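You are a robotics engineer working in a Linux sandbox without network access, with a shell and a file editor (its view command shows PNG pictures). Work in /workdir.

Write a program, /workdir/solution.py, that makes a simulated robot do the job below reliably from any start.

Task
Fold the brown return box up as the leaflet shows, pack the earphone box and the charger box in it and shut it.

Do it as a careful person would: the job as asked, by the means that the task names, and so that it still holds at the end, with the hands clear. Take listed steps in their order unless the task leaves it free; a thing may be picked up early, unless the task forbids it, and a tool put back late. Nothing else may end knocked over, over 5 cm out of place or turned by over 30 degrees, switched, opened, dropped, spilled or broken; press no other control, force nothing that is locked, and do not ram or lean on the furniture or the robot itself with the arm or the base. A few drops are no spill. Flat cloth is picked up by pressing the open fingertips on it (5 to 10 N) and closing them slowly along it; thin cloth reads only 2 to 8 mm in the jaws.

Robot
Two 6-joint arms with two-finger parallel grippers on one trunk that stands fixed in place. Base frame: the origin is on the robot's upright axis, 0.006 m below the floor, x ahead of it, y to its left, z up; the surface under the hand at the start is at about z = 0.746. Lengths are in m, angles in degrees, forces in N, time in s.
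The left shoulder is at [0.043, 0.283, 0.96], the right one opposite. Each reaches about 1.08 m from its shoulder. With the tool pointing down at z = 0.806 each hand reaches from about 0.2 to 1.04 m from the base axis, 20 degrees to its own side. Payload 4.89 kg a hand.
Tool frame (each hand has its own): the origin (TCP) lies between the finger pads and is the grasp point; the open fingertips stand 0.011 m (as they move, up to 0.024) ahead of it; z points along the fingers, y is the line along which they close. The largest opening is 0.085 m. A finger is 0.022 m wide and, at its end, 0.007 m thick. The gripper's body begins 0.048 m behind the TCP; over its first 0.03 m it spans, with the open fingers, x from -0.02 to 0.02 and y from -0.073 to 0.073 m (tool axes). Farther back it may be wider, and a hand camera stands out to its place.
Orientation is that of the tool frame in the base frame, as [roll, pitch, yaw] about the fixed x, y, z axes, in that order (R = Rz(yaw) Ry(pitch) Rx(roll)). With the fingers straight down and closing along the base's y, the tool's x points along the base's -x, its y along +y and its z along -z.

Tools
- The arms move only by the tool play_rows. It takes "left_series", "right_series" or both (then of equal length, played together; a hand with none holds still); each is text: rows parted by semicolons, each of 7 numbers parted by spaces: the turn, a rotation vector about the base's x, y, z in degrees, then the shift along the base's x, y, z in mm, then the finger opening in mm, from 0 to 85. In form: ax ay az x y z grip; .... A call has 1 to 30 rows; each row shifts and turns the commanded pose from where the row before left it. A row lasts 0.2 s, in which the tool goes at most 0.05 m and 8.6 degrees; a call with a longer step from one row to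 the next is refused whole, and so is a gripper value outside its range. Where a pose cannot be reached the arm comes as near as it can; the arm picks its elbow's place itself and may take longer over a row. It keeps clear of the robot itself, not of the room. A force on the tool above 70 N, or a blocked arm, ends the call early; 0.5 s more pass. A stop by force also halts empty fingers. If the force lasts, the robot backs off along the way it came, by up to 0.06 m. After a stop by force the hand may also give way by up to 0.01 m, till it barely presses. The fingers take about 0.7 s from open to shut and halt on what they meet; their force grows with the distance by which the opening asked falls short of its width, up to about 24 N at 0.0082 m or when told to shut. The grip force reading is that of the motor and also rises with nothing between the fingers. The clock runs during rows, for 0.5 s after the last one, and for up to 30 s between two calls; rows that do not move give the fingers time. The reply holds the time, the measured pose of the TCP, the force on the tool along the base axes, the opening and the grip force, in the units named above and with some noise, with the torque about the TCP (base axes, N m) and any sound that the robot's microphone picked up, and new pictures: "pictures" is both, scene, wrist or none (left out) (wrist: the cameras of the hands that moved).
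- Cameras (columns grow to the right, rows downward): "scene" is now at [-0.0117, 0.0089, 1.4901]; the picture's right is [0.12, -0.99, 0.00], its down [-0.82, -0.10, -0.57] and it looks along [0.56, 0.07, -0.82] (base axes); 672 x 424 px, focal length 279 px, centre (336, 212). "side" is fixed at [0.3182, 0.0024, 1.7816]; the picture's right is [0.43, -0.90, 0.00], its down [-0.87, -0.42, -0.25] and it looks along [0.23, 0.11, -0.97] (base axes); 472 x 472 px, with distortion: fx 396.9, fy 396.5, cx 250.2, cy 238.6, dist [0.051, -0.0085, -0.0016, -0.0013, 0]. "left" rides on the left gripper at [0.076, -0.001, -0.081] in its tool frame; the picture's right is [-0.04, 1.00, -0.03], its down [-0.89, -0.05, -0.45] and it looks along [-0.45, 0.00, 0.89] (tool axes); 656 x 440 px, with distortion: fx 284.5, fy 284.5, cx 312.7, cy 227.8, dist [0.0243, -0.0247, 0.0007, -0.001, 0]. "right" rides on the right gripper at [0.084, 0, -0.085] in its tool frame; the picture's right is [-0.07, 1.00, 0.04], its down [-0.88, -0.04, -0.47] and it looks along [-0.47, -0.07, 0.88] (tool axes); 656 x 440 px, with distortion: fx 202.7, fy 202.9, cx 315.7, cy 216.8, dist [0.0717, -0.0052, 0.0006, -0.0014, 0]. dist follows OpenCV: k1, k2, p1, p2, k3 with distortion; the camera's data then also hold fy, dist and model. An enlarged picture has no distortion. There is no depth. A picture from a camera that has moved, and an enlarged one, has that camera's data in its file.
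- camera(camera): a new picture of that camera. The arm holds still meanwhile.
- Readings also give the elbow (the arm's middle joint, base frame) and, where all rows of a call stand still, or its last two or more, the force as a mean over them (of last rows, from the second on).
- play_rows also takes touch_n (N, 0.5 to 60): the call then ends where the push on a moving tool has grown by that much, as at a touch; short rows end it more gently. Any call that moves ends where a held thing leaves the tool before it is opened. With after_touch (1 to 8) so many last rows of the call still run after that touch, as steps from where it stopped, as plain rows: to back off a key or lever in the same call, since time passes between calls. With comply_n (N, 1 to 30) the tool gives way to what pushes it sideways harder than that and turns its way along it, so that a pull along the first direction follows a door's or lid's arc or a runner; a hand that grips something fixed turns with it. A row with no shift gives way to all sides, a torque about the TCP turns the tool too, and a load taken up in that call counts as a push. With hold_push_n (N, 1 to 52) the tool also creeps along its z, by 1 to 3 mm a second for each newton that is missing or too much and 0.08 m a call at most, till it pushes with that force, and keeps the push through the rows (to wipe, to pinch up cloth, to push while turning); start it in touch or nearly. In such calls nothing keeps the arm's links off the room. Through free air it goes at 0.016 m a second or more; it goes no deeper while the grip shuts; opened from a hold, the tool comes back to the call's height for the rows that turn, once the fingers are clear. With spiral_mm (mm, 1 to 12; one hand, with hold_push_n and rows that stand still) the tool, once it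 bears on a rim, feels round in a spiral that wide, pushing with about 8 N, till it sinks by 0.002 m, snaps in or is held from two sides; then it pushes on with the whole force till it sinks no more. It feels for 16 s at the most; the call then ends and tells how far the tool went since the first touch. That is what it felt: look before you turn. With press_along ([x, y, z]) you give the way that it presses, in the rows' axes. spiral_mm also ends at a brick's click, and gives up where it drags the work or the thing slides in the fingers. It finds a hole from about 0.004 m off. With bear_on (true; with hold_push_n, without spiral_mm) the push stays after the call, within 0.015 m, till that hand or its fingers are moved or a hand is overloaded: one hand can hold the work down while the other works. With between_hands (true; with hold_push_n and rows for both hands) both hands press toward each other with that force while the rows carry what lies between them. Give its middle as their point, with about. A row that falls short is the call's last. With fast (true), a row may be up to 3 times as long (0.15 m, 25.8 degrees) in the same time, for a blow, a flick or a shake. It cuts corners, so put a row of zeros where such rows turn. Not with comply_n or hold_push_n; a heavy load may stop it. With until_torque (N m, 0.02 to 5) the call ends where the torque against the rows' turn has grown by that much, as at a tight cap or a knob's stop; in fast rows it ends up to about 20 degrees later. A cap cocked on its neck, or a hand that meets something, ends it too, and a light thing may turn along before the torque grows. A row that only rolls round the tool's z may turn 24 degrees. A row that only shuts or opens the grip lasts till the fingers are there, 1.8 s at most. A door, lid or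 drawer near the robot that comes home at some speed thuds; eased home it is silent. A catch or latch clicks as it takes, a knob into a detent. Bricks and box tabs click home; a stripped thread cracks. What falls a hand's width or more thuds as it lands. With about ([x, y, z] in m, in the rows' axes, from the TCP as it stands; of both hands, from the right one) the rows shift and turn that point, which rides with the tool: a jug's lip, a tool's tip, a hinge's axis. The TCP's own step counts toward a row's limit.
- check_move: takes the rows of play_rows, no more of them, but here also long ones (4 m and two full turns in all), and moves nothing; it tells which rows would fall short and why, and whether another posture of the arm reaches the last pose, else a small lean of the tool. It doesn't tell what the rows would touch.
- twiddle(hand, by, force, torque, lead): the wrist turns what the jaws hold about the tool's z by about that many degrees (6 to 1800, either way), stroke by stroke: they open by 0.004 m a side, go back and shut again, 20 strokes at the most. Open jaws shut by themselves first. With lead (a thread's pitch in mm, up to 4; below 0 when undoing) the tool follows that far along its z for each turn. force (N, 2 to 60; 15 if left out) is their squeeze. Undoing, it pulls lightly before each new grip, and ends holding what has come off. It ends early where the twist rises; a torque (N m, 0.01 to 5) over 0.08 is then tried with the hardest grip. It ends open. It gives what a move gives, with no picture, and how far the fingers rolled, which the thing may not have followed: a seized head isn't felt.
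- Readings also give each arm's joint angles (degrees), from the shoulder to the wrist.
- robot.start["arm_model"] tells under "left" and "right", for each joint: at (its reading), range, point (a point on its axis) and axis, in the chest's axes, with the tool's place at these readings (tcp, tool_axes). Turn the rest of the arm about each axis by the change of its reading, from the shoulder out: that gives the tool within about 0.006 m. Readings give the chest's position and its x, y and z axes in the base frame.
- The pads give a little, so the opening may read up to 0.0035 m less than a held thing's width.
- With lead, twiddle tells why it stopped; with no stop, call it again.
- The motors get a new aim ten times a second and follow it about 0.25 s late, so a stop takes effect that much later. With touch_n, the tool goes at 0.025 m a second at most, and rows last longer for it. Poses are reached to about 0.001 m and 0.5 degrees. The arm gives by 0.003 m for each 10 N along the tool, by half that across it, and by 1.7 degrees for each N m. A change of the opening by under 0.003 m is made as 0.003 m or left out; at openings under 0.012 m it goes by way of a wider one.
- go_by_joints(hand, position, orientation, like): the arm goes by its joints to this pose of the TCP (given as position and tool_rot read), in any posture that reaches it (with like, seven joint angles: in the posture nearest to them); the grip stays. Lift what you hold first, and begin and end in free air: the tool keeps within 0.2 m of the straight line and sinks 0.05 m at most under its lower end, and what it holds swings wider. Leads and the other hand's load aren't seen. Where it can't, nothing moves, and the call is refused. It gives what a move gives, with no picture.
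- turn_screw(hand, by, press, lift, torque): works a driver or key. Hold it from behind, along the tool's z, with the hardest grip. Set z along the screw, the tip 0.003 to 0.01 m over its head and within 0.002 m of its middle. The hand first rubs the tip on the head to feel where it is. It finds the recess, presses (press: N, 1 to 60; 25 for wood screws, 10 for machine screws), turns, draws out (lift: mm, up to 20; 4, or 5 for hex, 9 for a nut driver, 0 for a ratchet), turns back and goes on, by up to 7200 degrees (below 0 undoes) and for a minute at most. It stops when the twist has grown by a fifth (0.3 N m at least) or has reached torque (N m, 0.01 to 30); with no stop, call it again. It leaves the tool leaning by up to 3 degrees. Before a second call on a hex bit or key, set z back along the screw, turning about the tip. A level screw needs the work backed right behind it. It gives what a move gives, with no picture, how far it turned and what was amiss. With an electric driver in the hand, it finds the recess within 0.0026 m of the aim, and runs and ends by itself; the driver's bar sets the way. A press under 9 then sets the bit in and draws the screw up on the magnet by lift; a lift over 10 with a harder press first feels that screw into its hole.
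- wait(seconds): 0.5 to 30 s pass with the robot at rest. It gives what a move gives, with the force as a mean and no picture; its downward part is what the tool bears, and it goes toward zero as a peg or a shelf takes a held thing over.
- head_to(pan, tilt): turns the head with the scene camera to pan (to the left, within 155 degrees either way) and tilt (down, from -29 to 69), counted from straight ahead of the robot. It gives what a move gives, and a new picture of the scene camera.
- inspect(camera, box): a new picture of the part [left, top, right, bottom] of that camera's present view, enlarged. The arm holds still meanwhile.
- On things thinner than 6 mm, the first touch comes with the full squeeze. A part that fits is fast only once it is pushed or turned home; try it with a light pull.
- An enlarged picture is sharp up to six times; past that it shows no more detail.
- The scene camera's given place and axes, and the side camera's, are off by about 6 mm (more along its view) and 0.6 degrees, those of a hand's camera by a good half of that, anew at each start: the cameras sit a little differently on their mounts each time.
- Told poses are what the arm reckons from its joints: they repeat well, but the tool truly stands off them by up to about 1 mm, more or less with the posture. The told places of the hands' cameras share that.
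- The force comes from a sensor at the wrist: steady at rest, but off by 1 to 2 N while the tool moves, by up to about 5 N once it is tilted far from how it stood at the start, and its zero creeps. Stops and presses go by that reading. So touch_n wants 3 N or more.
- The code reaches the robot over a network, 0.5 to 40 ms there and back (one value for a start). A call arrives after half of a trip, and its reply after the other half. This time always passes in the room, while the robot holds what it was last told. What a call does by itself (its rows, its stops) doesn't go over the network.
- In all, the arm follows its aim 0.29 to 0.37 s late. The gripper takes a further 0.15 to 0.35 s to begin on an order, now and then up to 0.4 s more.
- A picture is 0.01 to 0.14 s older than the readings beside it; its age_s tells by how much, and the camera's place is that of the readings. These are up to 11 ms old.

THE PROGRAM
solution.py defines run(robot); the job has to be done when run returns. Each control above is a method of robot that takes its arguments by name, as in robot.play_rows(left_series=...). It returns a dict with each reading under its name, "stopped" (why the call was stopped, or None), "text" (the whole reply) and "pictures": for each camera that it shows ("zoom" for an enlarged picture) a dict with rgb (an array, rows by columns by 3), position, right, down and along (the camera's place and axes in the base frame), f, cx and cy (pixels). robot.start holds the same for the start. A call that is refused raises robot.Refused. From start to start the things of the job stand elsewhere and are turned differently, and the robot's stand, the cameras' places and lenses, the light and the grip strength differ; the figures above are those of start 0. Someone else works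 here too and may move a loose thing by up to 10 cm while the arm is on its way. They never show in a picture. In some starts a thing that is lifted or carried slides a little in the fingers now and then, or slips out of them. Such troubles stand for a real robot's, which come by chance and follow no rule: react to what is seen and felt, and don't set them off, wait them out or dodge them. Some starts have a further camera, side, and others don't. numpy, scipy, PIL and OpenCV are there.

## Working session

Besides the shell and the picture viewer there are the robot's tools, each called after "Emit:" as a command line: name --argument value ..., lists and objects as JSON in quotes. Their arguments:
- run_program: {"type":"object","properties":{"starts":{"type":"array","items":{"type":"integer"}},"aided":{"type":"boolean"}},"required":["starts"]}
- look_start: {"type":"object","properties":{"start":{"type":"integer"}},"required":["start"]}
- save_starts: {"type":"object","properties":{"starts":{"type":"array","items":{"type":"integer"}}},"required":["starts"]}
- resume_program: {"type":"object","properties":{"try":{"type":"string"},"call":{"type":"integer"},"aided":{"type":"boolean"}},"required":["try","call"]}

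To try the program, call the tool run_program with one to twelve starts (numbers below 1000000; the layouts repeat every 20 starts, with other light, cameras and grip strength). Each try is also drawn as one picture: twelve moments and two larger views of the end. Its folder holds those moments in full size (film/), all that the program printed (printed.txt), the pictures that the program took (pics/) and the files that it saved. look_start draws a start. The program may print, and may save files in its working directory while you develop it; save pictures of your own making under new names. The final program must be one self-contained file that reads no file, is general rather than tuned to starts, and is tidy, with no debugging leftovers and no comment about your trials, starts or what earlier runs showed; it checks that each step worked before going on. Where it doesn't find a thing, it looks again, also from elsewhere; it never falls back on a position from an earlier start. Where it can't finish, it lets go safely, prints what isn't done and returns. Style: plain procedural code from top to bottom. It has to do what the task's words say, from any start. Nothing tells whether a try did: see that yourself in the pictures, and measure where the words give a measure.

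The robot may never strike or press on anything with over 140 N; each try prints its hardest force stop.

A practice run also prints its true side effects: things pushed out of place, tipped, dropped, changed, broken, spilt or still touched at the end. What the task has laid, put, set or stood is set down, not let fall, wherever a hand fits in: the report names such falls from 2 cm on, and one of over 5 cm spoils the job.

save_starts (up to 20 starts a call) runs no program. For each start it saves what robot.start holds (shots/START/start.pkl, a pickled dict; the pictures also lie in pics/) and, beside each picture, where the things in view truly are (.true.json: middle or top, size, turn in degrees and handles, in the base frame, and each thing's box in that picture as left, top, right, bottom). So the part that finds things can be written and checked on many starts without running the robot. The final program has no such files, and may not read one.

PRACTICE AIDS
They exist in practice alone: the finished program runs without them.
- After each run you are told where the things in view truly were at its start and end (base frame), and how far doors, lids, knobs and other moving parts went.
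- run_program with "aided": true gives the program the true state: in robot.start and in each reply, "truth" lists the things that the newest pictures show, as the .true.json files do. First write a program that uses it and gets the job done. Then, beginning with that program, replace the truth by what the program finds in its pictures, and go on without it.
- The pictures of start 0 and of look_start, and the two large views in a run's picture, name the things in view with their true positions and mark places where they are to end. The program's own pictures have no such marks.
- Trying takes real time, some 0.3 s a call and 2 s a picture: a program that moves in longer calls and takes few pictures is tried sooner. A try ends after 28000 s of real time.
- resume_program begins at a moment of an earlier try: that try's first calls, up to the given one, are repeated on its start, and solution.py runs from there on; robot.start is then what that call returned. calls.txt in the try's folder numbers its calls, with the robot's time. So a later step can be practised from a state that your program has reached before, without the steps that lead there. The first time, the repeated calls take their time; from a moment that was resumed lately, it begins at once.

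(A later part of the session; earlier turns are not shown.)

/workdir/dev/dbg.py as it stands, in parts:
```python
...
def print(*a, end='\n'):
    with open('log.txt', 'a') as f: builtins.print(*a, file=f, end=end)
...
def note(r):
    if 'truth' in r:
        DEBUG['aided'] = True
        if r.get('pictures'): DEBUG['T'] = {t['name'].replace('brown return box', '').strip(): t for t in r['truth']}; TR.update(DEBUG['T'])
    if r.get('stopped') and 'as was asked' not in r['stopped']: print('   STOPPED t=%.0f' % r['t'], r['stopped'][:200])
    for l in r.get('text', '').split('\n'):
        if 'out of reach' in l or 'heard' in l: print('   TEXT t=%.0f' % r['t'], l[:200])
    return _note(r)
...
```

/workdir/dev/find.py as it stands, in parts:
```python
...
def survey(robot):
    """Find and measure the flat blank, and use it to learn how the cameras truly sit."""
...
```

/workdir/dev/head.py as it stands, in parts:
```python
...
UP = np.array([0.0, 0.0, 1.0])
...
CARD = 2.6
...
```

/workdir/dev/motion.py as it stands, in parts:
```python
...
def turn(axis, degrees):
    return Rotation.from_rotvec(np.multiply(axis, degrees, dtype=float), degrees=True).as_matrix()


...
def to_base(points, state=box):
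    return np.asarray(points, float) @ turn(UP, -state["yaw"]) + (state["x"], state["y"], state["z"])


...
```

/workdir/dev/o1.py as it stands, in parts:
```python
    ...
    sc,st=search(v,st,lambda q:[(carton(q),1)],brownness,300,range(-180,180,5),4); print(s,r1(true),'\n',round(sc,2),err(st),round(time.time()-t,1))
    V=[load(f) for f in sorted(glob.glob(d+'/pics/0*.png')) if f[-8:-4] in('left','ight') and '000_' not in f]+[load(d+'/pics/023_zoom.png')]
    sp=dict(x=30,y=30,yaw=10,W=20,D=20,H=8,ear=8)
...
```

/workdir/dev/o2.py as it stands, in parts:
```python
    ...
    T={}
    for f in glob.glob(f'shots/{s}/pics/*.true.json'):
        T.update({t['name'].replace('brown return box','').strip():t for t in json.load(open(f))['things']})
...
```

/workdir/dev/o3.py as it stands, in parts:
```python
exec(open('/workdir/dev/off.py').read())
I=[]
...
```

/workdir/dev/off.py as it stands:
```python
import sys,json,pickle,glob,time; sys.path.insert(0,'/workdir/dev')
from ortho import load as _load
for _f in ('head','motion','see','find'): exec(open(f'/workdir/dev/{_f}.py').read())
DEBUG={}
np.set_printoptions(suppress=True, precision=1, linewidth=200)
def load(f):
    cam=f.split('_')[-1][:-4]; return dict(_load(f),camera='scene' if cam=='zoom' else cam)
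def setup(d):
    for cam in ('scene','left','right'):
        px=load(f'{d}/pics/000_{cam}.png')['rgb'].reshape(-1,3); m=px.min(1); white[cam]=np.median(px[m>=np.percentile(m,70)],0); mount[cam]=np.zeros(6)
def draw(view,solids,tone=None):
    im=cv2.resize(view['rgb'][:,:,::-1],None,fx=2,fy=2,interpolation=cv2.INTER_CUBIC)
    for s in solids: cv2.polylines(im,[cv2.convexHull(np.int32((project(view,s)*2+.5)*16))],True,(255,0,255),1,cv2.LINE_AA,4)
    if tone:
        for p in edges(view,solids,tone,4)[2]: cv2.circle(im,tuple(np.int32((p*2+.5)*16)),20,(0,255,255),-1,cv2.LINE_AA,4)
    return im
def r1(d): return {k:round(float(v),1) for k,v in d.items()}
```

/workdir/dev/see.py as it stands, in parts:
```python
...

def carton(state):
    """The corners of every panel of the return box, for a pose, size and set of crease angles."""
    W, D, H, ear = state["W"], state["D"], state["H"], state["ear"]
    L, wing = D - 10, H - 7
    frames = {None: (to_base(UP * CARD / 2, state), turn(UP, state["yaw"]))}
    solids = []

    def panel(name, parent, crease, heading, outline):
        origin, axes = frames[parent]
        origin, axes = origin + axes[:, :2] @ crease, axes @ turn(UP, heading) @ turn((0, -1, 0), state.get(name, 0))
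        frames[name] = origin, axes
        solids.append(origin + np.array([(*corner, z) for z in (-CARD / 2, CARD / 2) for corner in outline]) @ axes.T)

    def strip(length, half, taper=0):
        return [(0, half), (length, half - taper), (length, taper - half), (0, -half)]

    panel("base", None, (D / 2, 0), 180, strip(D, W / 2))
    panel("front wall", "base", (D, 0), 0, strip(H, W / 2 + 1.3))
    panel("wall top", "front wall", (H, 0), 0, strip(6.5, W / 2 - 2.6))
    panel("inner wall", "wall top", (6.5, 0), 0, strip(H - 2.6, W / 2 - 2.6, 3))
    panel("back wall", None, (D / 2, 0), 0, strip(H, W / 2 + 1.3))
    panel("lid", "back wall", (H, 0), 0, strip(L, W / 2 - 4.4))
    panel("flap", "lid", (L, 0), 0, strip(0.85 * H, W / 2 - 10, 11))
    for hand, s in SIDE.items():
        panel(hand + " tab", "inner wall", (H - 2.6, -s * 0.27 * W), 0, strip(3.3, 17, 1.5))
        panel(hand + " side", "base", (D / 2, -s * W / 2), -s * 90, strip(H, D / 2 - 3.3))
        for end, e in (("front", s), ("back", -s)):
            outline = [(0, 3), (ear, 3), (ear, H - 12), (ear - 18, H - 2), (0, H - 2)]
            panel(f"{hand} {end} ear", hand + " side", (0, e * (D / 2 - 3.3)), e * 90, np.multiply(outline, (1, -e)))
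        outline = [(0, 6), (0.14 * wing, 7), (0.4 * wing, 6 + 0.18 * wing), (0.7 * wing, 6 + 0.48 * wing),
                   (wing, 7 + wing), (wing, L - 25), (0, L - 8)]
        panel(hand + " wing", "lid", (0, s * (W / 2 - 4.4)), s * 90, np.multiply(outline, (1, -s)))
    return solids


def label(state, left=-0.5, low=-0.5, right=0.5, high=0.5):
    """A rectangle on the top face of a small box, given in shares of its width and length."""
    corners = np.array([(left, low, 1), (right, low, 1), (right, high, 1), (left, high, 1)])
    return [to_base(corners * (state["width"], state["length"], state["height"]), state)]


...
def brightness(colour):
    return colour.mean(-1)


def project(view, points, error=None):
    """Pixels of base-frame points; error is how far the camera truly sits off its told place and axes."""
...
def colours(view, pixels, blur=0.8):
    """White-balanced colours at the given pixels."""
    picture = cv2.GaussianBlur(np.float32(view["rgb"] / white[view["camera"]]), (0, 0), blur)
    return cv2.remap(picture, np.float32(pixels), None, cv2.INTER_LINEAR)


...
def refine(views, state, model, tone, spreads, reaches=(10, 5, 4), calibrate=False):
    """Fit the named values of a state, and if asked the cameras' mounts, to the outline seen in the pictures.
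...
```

```bash
cd /workdir && cat > dev/o4.py <<'E'
exec(open('/workdir/dev/off.py').read())
HT={2:55.0,8:58.6,9:53.1,12:55.0,16:55.5,17:50.5,6:57.3,7:51.3,14:56.9}
src=open('dev/see.py').read(); src=src[src.index('def carton'):src.index('def label')]
for a,b in (("D - 10, H - 7","D - 10, H - state['wing']"),("strip(H - 2.6, W / 2 - 2.6, 3)","strip(H - state['iw'], W / 2 - state['iwv'], state['iwt'])"),("(H - 2.6, -s","(H - state['iw'], -s"),("strip(3.3, 17","strip(state['tab'], 17"),
  ("strip(0.85 * H, W / 2 - 10, 11)","strip(H-state['fl'], W / 2 - state['flv'], state['flt'])"),("(wing, 7 + wing), (wing, L - 25), (0, L - 8)","(wing, state['wa'] + wing), (wing, L - state['wb']), (0, L - state['wc'])"),
  ("6 + 0.18 * wing","state['w1'] + 0.18 * wing"),("6 + 0.48 * wing","state['w2'] + 0.48 * wing"),("(0, 6), (0.14 * wing, 7)","(0, state['w0']), (0.14 * wing, state['w0']+1)"),("(ear, H - 12), (ear - 18, H - 2), (0, H - 2)","(ear, H - state['e1']), (ear - state['e2'], H - state['e3']), (0, H - state['e3'])"),("strip(H, D / 2 - 3.3)","strip(H+state['sd'], D / 2 - 3.3)")):
    assert a in src,a; src=src.replace(a,b)
exec(src)
P=dict(ear=60,sd=0,wing=7,iw=2.6,tab=3.3,iwv=2.6,iwt=3,fl=8,flv=10,flt=11,w0=6,w1=6,w2=6,wa=7,wb=25,wc=8,e1=12,e2=18,e3=2)
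print('W D H',*P)
for s in sorted(HT,key=HT.get):
    d=f'runs/03{5 if s in (6,7,14) else 6}_start{s}'; setup(d)
    T={}
    for f in glob.glob(f'shots/{s}/pics/*.true.json'): T.update({t['name'].replace('brown return box','').strip():t for t in json.load(open(f))['things']})
    b=T['']; st=dict(P,x=b['centre'][0]*1000,y=b['centre'][1]*1000,z=b['centre'][2]*1000-1.3,yaw=b['yaw']+90,W=b['size'][0]*1000,D=b['size'][1]*1000,H=HT[s])
    fs=[f for f in sorted(glob.glob(d+'/pics/0*.png')) if '000_' not in f]; w=[f for f in fs if f[-8:-4] in('left','ight')][:6]; V=[load(f) for f in w+[[f for f in fs if f>w[-1] and 'zoom' in f][0]]]
    sc,st=refine(V,st,carton,brownness,dict(x=.1,y=.1,yaw=.3),(30,20,10),True)
    sc,st=refine(V,st,carton,brownness,dict({k:2 for k in P},x=.03,y=.3,yaw=.3),(30,20,10,5,4,3),True)
    print(s,np.array([st[k] for k in ('W','D','H',*P)]))
E
python3 dev/o4.py
```

```text
W D H ear sd wing iw tab iwv iwt fl flv flt w0 w1 w2 wa wb wc e1 e2 e3
17 [188.  146.   50.5  64.3  -0.    8.9   1.8   2.4   2.6   3.3   8.9   9.4  12.1   6.    6.3  10.8  14.   24.6   6.7  12.9  22.4   2.1]
7 [161.  139.   51.3  58.6   0.8   7.7   1.4   2.8   1.6   3.9   8.8   8.7  11.7   6.3   4.6   6.9   9.1  23.8   6.1  11.5  19.3   1.1]
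9 [181.  141.   53.1  62.2  -0.1   9.1   1.6   2.8   2.4   2.9   9.1   9.9  11.6   6.6   6.5   9.1  10.5  24.2   7.   12.9  21.    2.4]
2 [184.  146.   55.   61.4  -0.4   9.    3.1   2.4   3.3   2.6  10.3  10.1  11.6   6.    5.6   7.3   8.7  25.8   8.   12.6  21.3   2.4]
12 [184.  146.   55.   61.5   0.    8.5   3.6   2.9   2.3   3.5   9.2   9.8  11.8   5.2   6.5   8.7   9.6  25.2   7.2  12.5  20.2   2. ]
16 [191.  149.   55.5  64.3   0.    8.9   3.    2.5   2.7   2.8  10.3   9.9  11.6   5.4   5.5   7.5  10.1  26.2   8.1  13.1  22.8   1.9]
14 [163.  156.   56.9  61.6   3.1   6.1  -2.9   3.1   0.5   3.4   2.6   7.   12.9   7.7   6.8   8.2  11.6  21.5   1.2   9.7  19.9  -1.1]
6 [166.  149.   57.3  60.3   1.1   7.7  -1.4   2.7   2.    3.2   7.4   8.9  11.9   5.9   5.2   6.3   7.8  24.3   5.8  11.3  20.    1.1]
8 [177.  157.   58.6  61.    0.1   9.    2.    2.8   2.7   3.    9.1   9.7  12.    5.7   5.2   7.3   9.   26.2   7.   12.5  20.5   2.2]
```

```bash
cd /workdir && python3 - <<'E'
s=open('dev/see.py').read()
for a,b in (("D - 10, H - 7","D - 10, H - 9"),("strip(3.3, 17","strip(2.6, 17"),("strip(0.85 * H, W / 2 - 10, 11)","strip(H - 9.4, W / 2 - 9.8, 11.8)"),
 ("""[(0, 6), (0.14 * wing, 7), (0.4 * wing, 6 + 0.18 * wing), (0.7 * wing, 6 + 0.48 * wing),
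                   (wing, 7 + wing), (wing, L - 25), (0, L - 8)]""","""[(0, 6), (0.14 * wing, 7), (0.4 * wing, 0.1 * L), (0.7 * wing, 0.22 * L), (wing, 0.405 * L),
                   (wing, L - 25.4), (0, L - 7.3)]"""),("(ear, H - 12), (ear - 18, H - 2), (0, H - 2)","(ear, H - 12.7), (ear - 21, H - 2.2), (0, H - 2.2)")):
    assert a in s,a; s=s.replace(a,b)
open('dev/see.py','w').write(s)
E
cat > dev/o1.py <<'E'
exec(open('/workdir/dev/off.py').read())
HT={2:55.0,8:58.6,9:53.1,12:55.0,16:55.5,17:50.5}
for s in sorted(HT,key=HT.get):
    d=f'runs/036_start{s}'; setup(d); S=pickle.load(open(d+'/survey.pkl','rb')); b=S['TR']['']
    true=dict(x=b['centre'][0]*1000,y=b['centre'][1]*1000,z=b['centre'][2]*1000-1.3,yaw=b['yaw']+90,W=b['size'][0]*1000,D=b['size'][1]*1000,H=HT[s],ear=0)
    fs=[f for f in sorted(glob.glob(d+'/pics/0*.png')) if '000_' not in f]; w=[f for f in fs if f[-8:-4] in('left','ight')][:6]; V=[load(f) for f in w+[[f for f in fs if f>w[-1] and 'zoom' in f][0]]]
    sc,st=refine(V,S['box'],carton,brownness,dict(x=30,y=30,yaw=10,W=20,D=20,H=8,ear=5),(30,20,10,5,4),True)
    print(s,round(sc,2),r1({k:st[k]-true[k] for k in true}))
E
python3 dev/o1.py
```

```text
17 0.97 {'x': -1.4, 'y': 1.5, 'z': 0.2, 'yaw': -0.3, 'W': 1.2, 'D': 2.1, 'H': -0.4, 'ear': 62.0}
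9 1.0 {'x': -1.8, 'y': 1.4, 'z': -0.2, 'yaw': 0.2, 'W': 0.9, 'D': 2.1, 'H': -0.1, 'ear': 60.9}
2 0.98 {'x': -0.7, 'y': -0.7, 'z': -0.3, 'yaw': 0.3, 'W': 0.3, 'D': 0.3, 'H': -0.1, 'ear': 61.7}
12 1.0 {'x': -0.5, 'y': 1.0, 'z': 0.2, 'yaw': 0.2, 'W': 1.2, 'D': 0.9, 'H': -0.0, 'ear': 61.8}
16 0.99 {'x': -1.6, 'y': 0.9, 'z': -0.9, 'yaw': -0.2, 'W': 1.4, 'D': 0.9, 'H': -0.2, 'ear': 63.0}
8 0.99 {'x': -0.6, 'y': 0.2, 'z': 0.1, 'yaw': 0.5, 'W': -0.1, 'D': 0.1, 'H': 0.3, 'ear': 61.1}
```

```bash
cd /workdir && cat >> dev/o1.py <<'E'
    from scipy.ndimage import gaussian_filter1d as G
    W,D,H=st['W'],st['D'],st['H']
    def crease(v,c,axis):
        a=np.arange(-14,14,.1)+c; b=np.arange(-20,20,1.); A,B=np.meshgrid(a,b); P=np.dstack([A,B,A*0+CARD] if axis==0 else [B,A,A*0+CARD])
        p=brightness(colours(v,project(v,to_base(P,st)))).mean(0); p=G(p,25)-G(p,60); return a[80:-80][p[80:-80].argmin()]-c
    for cam in ('left','right','scene'): print('   ',cam,np.mean([[crease(v,c,0) for c in(-D/2-H-3.25,-D/2,D/2,D/2+H,1.5*D+H-10)]+[crease(v,c,1) for c in (-W/2,W/2)] for v in V if v['camera']==cam],0))
    TR=S['TR']; print('    true',np.array([((np.array(TR[k]['pivot'])*1000-to_base((0,0,0),st))@turn(UP,st['yaw']))[i]-c for k,i,c in(('wall top',0,-D/2-H),('front wall',0,-D/2),('back wall',0,D/2),('lid',0,D/2+H),('lid flap',0,1.5*D+H-10),('right side',1,-W/2),('left side',1,W/2))]))
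E
python3 dev/o1.py
```

```text
17 0.97 {'x': -1.4, 'y': 1.5, 'z': 0.2, 'yaw': -0.3, 'W': 1.2, 'D': 2.1, 'H': -0.4, 'ear': 62.0}
    left [-1.   2.3  0.2  1.1 -0.2  0.8 -0.1]
    right [-1.7  1.9 -0.1  0.6 -0.9  0.5 -0.7]
    scene [-2.8  1.3 -0.6  0.2 -1.   0.7 -0.3]
    true [ 2.5  2.   0.6  0.9 -1.2  0.7 -0.7]
9 1.0 {'x': -1.8, 'y': 1.4, 'z': -0.2, 'yaw': 0.2, 'W': 0.9, 'D': 2.1, 'H': -0.1, 'ear': 60.9}
    left [-2.   1.4 -0.3  0.2 -1.   0.4 -0.2]
    right [-1.   2.3  0.6  1.2 -0.3  0.9  0.1]
    scene [-2.4  1.2 -0.5  0.3 -0.6  0.9 -0.2]
    true [ 3.3  3.6  1.4  1.6 -0.   0.6 -0.2]
2 0.98 {'x': -0.7, 'y': -0.7, 'z': -0.3, 'yaw': 0.3, 'W': 0.3, 'D': 0.3, 'H': -0.1, 'ear': 61.7}
    left [-1.1  1.5  0.4  0.4  0.2  0.9  0.3]
    right [ 0.1  1.1  0.2  0.4 -0.   0.4  0. ]
    scene [-2.8  0.6 -0.3 -0.1 -0.3  0.4  0.2]
    true [ 1.5  1.5  0.8  0.8 -0.4  0.4  0.2]
12 1.0 {'x': -0.5, 'y': 1.0, 'z': 0.2, 'yaw': 0.2, 'W': 1.2, 'D': 0.9, 'H': -0.0, 'ear': 61.8}
    left [-2.   1.  -0.2  0.5 -0.2  0.9 -0.3]
    right [-2.2  1.4 -0.1  0.5 -0.4  1.2  0.3]
    scene [-2.9  0.8 -0.4  0.2 -0.6  1.   0.1]
    true [ 1.6  1.4  0.2  0.6 -0.5 -0.3 -1.3]
16 0.99 {'x': -1.6, 'y': 0.9, 'z': -0.9, 'yaw': -0.2, 'W': 1.4, 'D': 0.9, 'H': -0.2, 'ear': 63.0}
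    left [-2.3  1.2 -0.   0.5 -0.5  0.6 -0.4]
    right [-1.9  1.6  0.2  0.9 -0.1  1.  -0.1]
    scene [-3.   0.8 -0.5  0.1 -0.5  0.7 -0.3]
    true [ 2.7  1.6  0.7  0.8 -0.8  0.8 -0.6]
8 0.99 {'x': -0.6, 'y': 0.2, 'z': 0.1, 'yaw': 0.5, 'W': -0.1, 'D': 0.1, 'H': 0.3, 'ear': 61.1}
    left [-1.1 -0.5 -0.5 -0.4  0.   0.4  0. ]
    right [-0.8 -0.1 -0.2 -0.1  0.3  0.7  0.3]
    scene [-3.5 -0.4 -0.5 -0.4  0.1  0.3  0.2]
    true [ 0.7  0.1  0.5 -0.1  0.1  0.1  0.2]
```

```bash
cd /workdir && grep -H -E "^(squeeze|arc)" runs/029*/log.txt runs/031*/log.txt | sed -E 's/runs\/0|_start|\/log.txt//g; s/  +/ /g' | cut -c1-130
```

```text
290:squeeze -3.8 floor -0.2 t=20 | l [ 0.5 141. 0.2] err [0.6 2.3 0.4] F [ 0.6 11. 4.9] w 0.0
290:arc t=25 | l [ 0.2 106.4 52.2] err [0.3 1.6 2.3] F [-0.6 7.8 9.2] w 0.0
290:squeeze -6.2 floor 0.2 t=66 | r [ 0.6 -140.4 1.1] err [ 0.6 -4.1 0.9] F [ -0.2 -12.4 1.3] w 0.0
290:arc t=71 | r [ 0.6 -107.4 52.2] err [ 0.7 -3.4 4.1] F [-2.9 -8.8 11.1] w 0.0
290:squeeze -1.0 floor -6.1 t=185 | l [-204.8 0.4 -5.6] err [-4.6 0.6 0.5] F [-17.1 1.1 3.2] w 0.0
290:arc t=190 | l [-170.2 0.1 47.3] err [-2.3 0.3 3.9] F [-8.4 1.8 11.4] w 0.0
2918:squeeze -5.6 floor -0.3 t=22 | l [ 0.8 139. 0.2] err [0.8 3.4 0.5] F [-0.3 13.1 4.5] w 0.0
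2918:arc t=28 | l [ 1.1 110.6 43.2] err [1.1 2.1 3.9] F [-0.2 10.5 12.2] w 0.0
2918:squeeze -4.7 floor -0.4 t=63 | r [ -0.5 -140.4 0.3] err [-0.5 -4.2 0.7] F [ 0.7 -10.7 0.9] w 0.0
2918:arc t=68 | r [ -0.7 -112. 43.8] err [-0.8 -3.1 3.8] F [-3.1 -8. 8.5] w 0.0
2918:squeeze -5.6 floor -0.3 t=179 | l [-171.7 0.1 0.2] err [-4. 0.1 0.5] F [-12.6 -0.5 3.4] w 0.0
2918:arc t=184 | l [-147.3 -0.1 40.5] err [-3.4 -0.1 4.2] F [-12.3 5.1 12.9] w 0.0
293:squeeze -6.2 floor -0.5 t=20 | l [ 0.6 153.6 0.2] err [0.6 3.9 0.7] F [-0.8 10.8 2.8] w 0.0
293:arc t=26 | l [ 0.3 120.9 50.1] err [0.3 2.8 3.8] F [-2.6 7.9 9.2] w 0.0
293:squeeze -6.0 floor 0.1 t=64 | r [ 1. -153.2 0.9] err [ 0.8 -3.3 0.8] F [ -0.5 -13.2 5.3] w 0.0
293:arc t=70 | r [ 1.2 -119.9 50.6] err [ 1. -1.8 3.5] F [-0.5 -9.8 12.5] w 0.0
293:squeeze -7.3 floor -0.3 t=185 | l [-198.6 0.3 0.1] err [-4.4 0.3 0.4] F [-14.1 1.2 6.7] w 0.0
293:arc t=190 | l [-169. 0.4 46.9] err [-2.6 0.4 4.5] F [-12.6 0.6 15.8] w 0.0
298:squeeze -5.3 floor -0.8 t=19 | l [ 0.5 151.9 0.1] err [0.3 3.6 0.9] F [-1.1 10.6 2.1] w 0.0
298:arc t=25 | l [ 0.7 117.7 52.5] err [0.5 2.9 3.6] F [-3.6 7.9 8.8] w 0.0
298:squeeze -5.3 floor -0.3 t=63 | r [ -0.1 -151.7 0.3] err [-0. -3.4 0.6] F [ 0.7 -11.2 5.2] w 0.0
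298:arc t=69 | r [ 0.2 -116.5 52.5] err [ 0.3 -1.9 3.2] F [ 0.7 -8.8 10.2] w 0.0
298:squeeze -13.7 floor -0.6 t=186 | l [-195.9 0.2 2.7] err [-1.8 0.1 3.3] F [-9. 0.7 13.5] w 0.0
298:arc t=192 | l [-166.7 0.1 37.8] err [ 0.4 0. -0.4] F [-0.7 0.3 -0.4] w 0.0
314:squeeze t=292 | r [-78.6 -0. 13.3] err [-4.2 -0.1 0.6] F [-11.6 -2. 1.9] w 0.0
314:squeeze -5.8 floor -0.9 t=321 | r [ 199.8 -138. -0.3] err [ 0.1 -3.4 0.6] F [ -1.3 -12. 2.7] w 0.0
314:arc t=326 | r [ 199.8 -113.6 37.6] err [ 0.1 -2.6 3.5] F [-3. -8.9 9.4] w 0.0
314:squeeze -7.2 floor -0.9 t=351 | r [297.8 -39.9 0.3] err [3.6 0.1 1.2] F [12.7 0. 0. ] w 0.0
314:arc t=356 | r [275.5 -39.9 36.7] err [3.8 0.2 4.4] F [ 8.5 -1.7 7.6] w 0.0
314:squeeze -7.5 floor -1.0 t=393 | l [200.1 136.4 -0.5] err [0.4 3.4 0.5] F [ 1. 11.1 2.3] w 0.0
314:arc t=398 | l [200. 113.1 36.5] err [0.3 2.7 4. ] F [-2. 8.9 9.7] w 0.0
```

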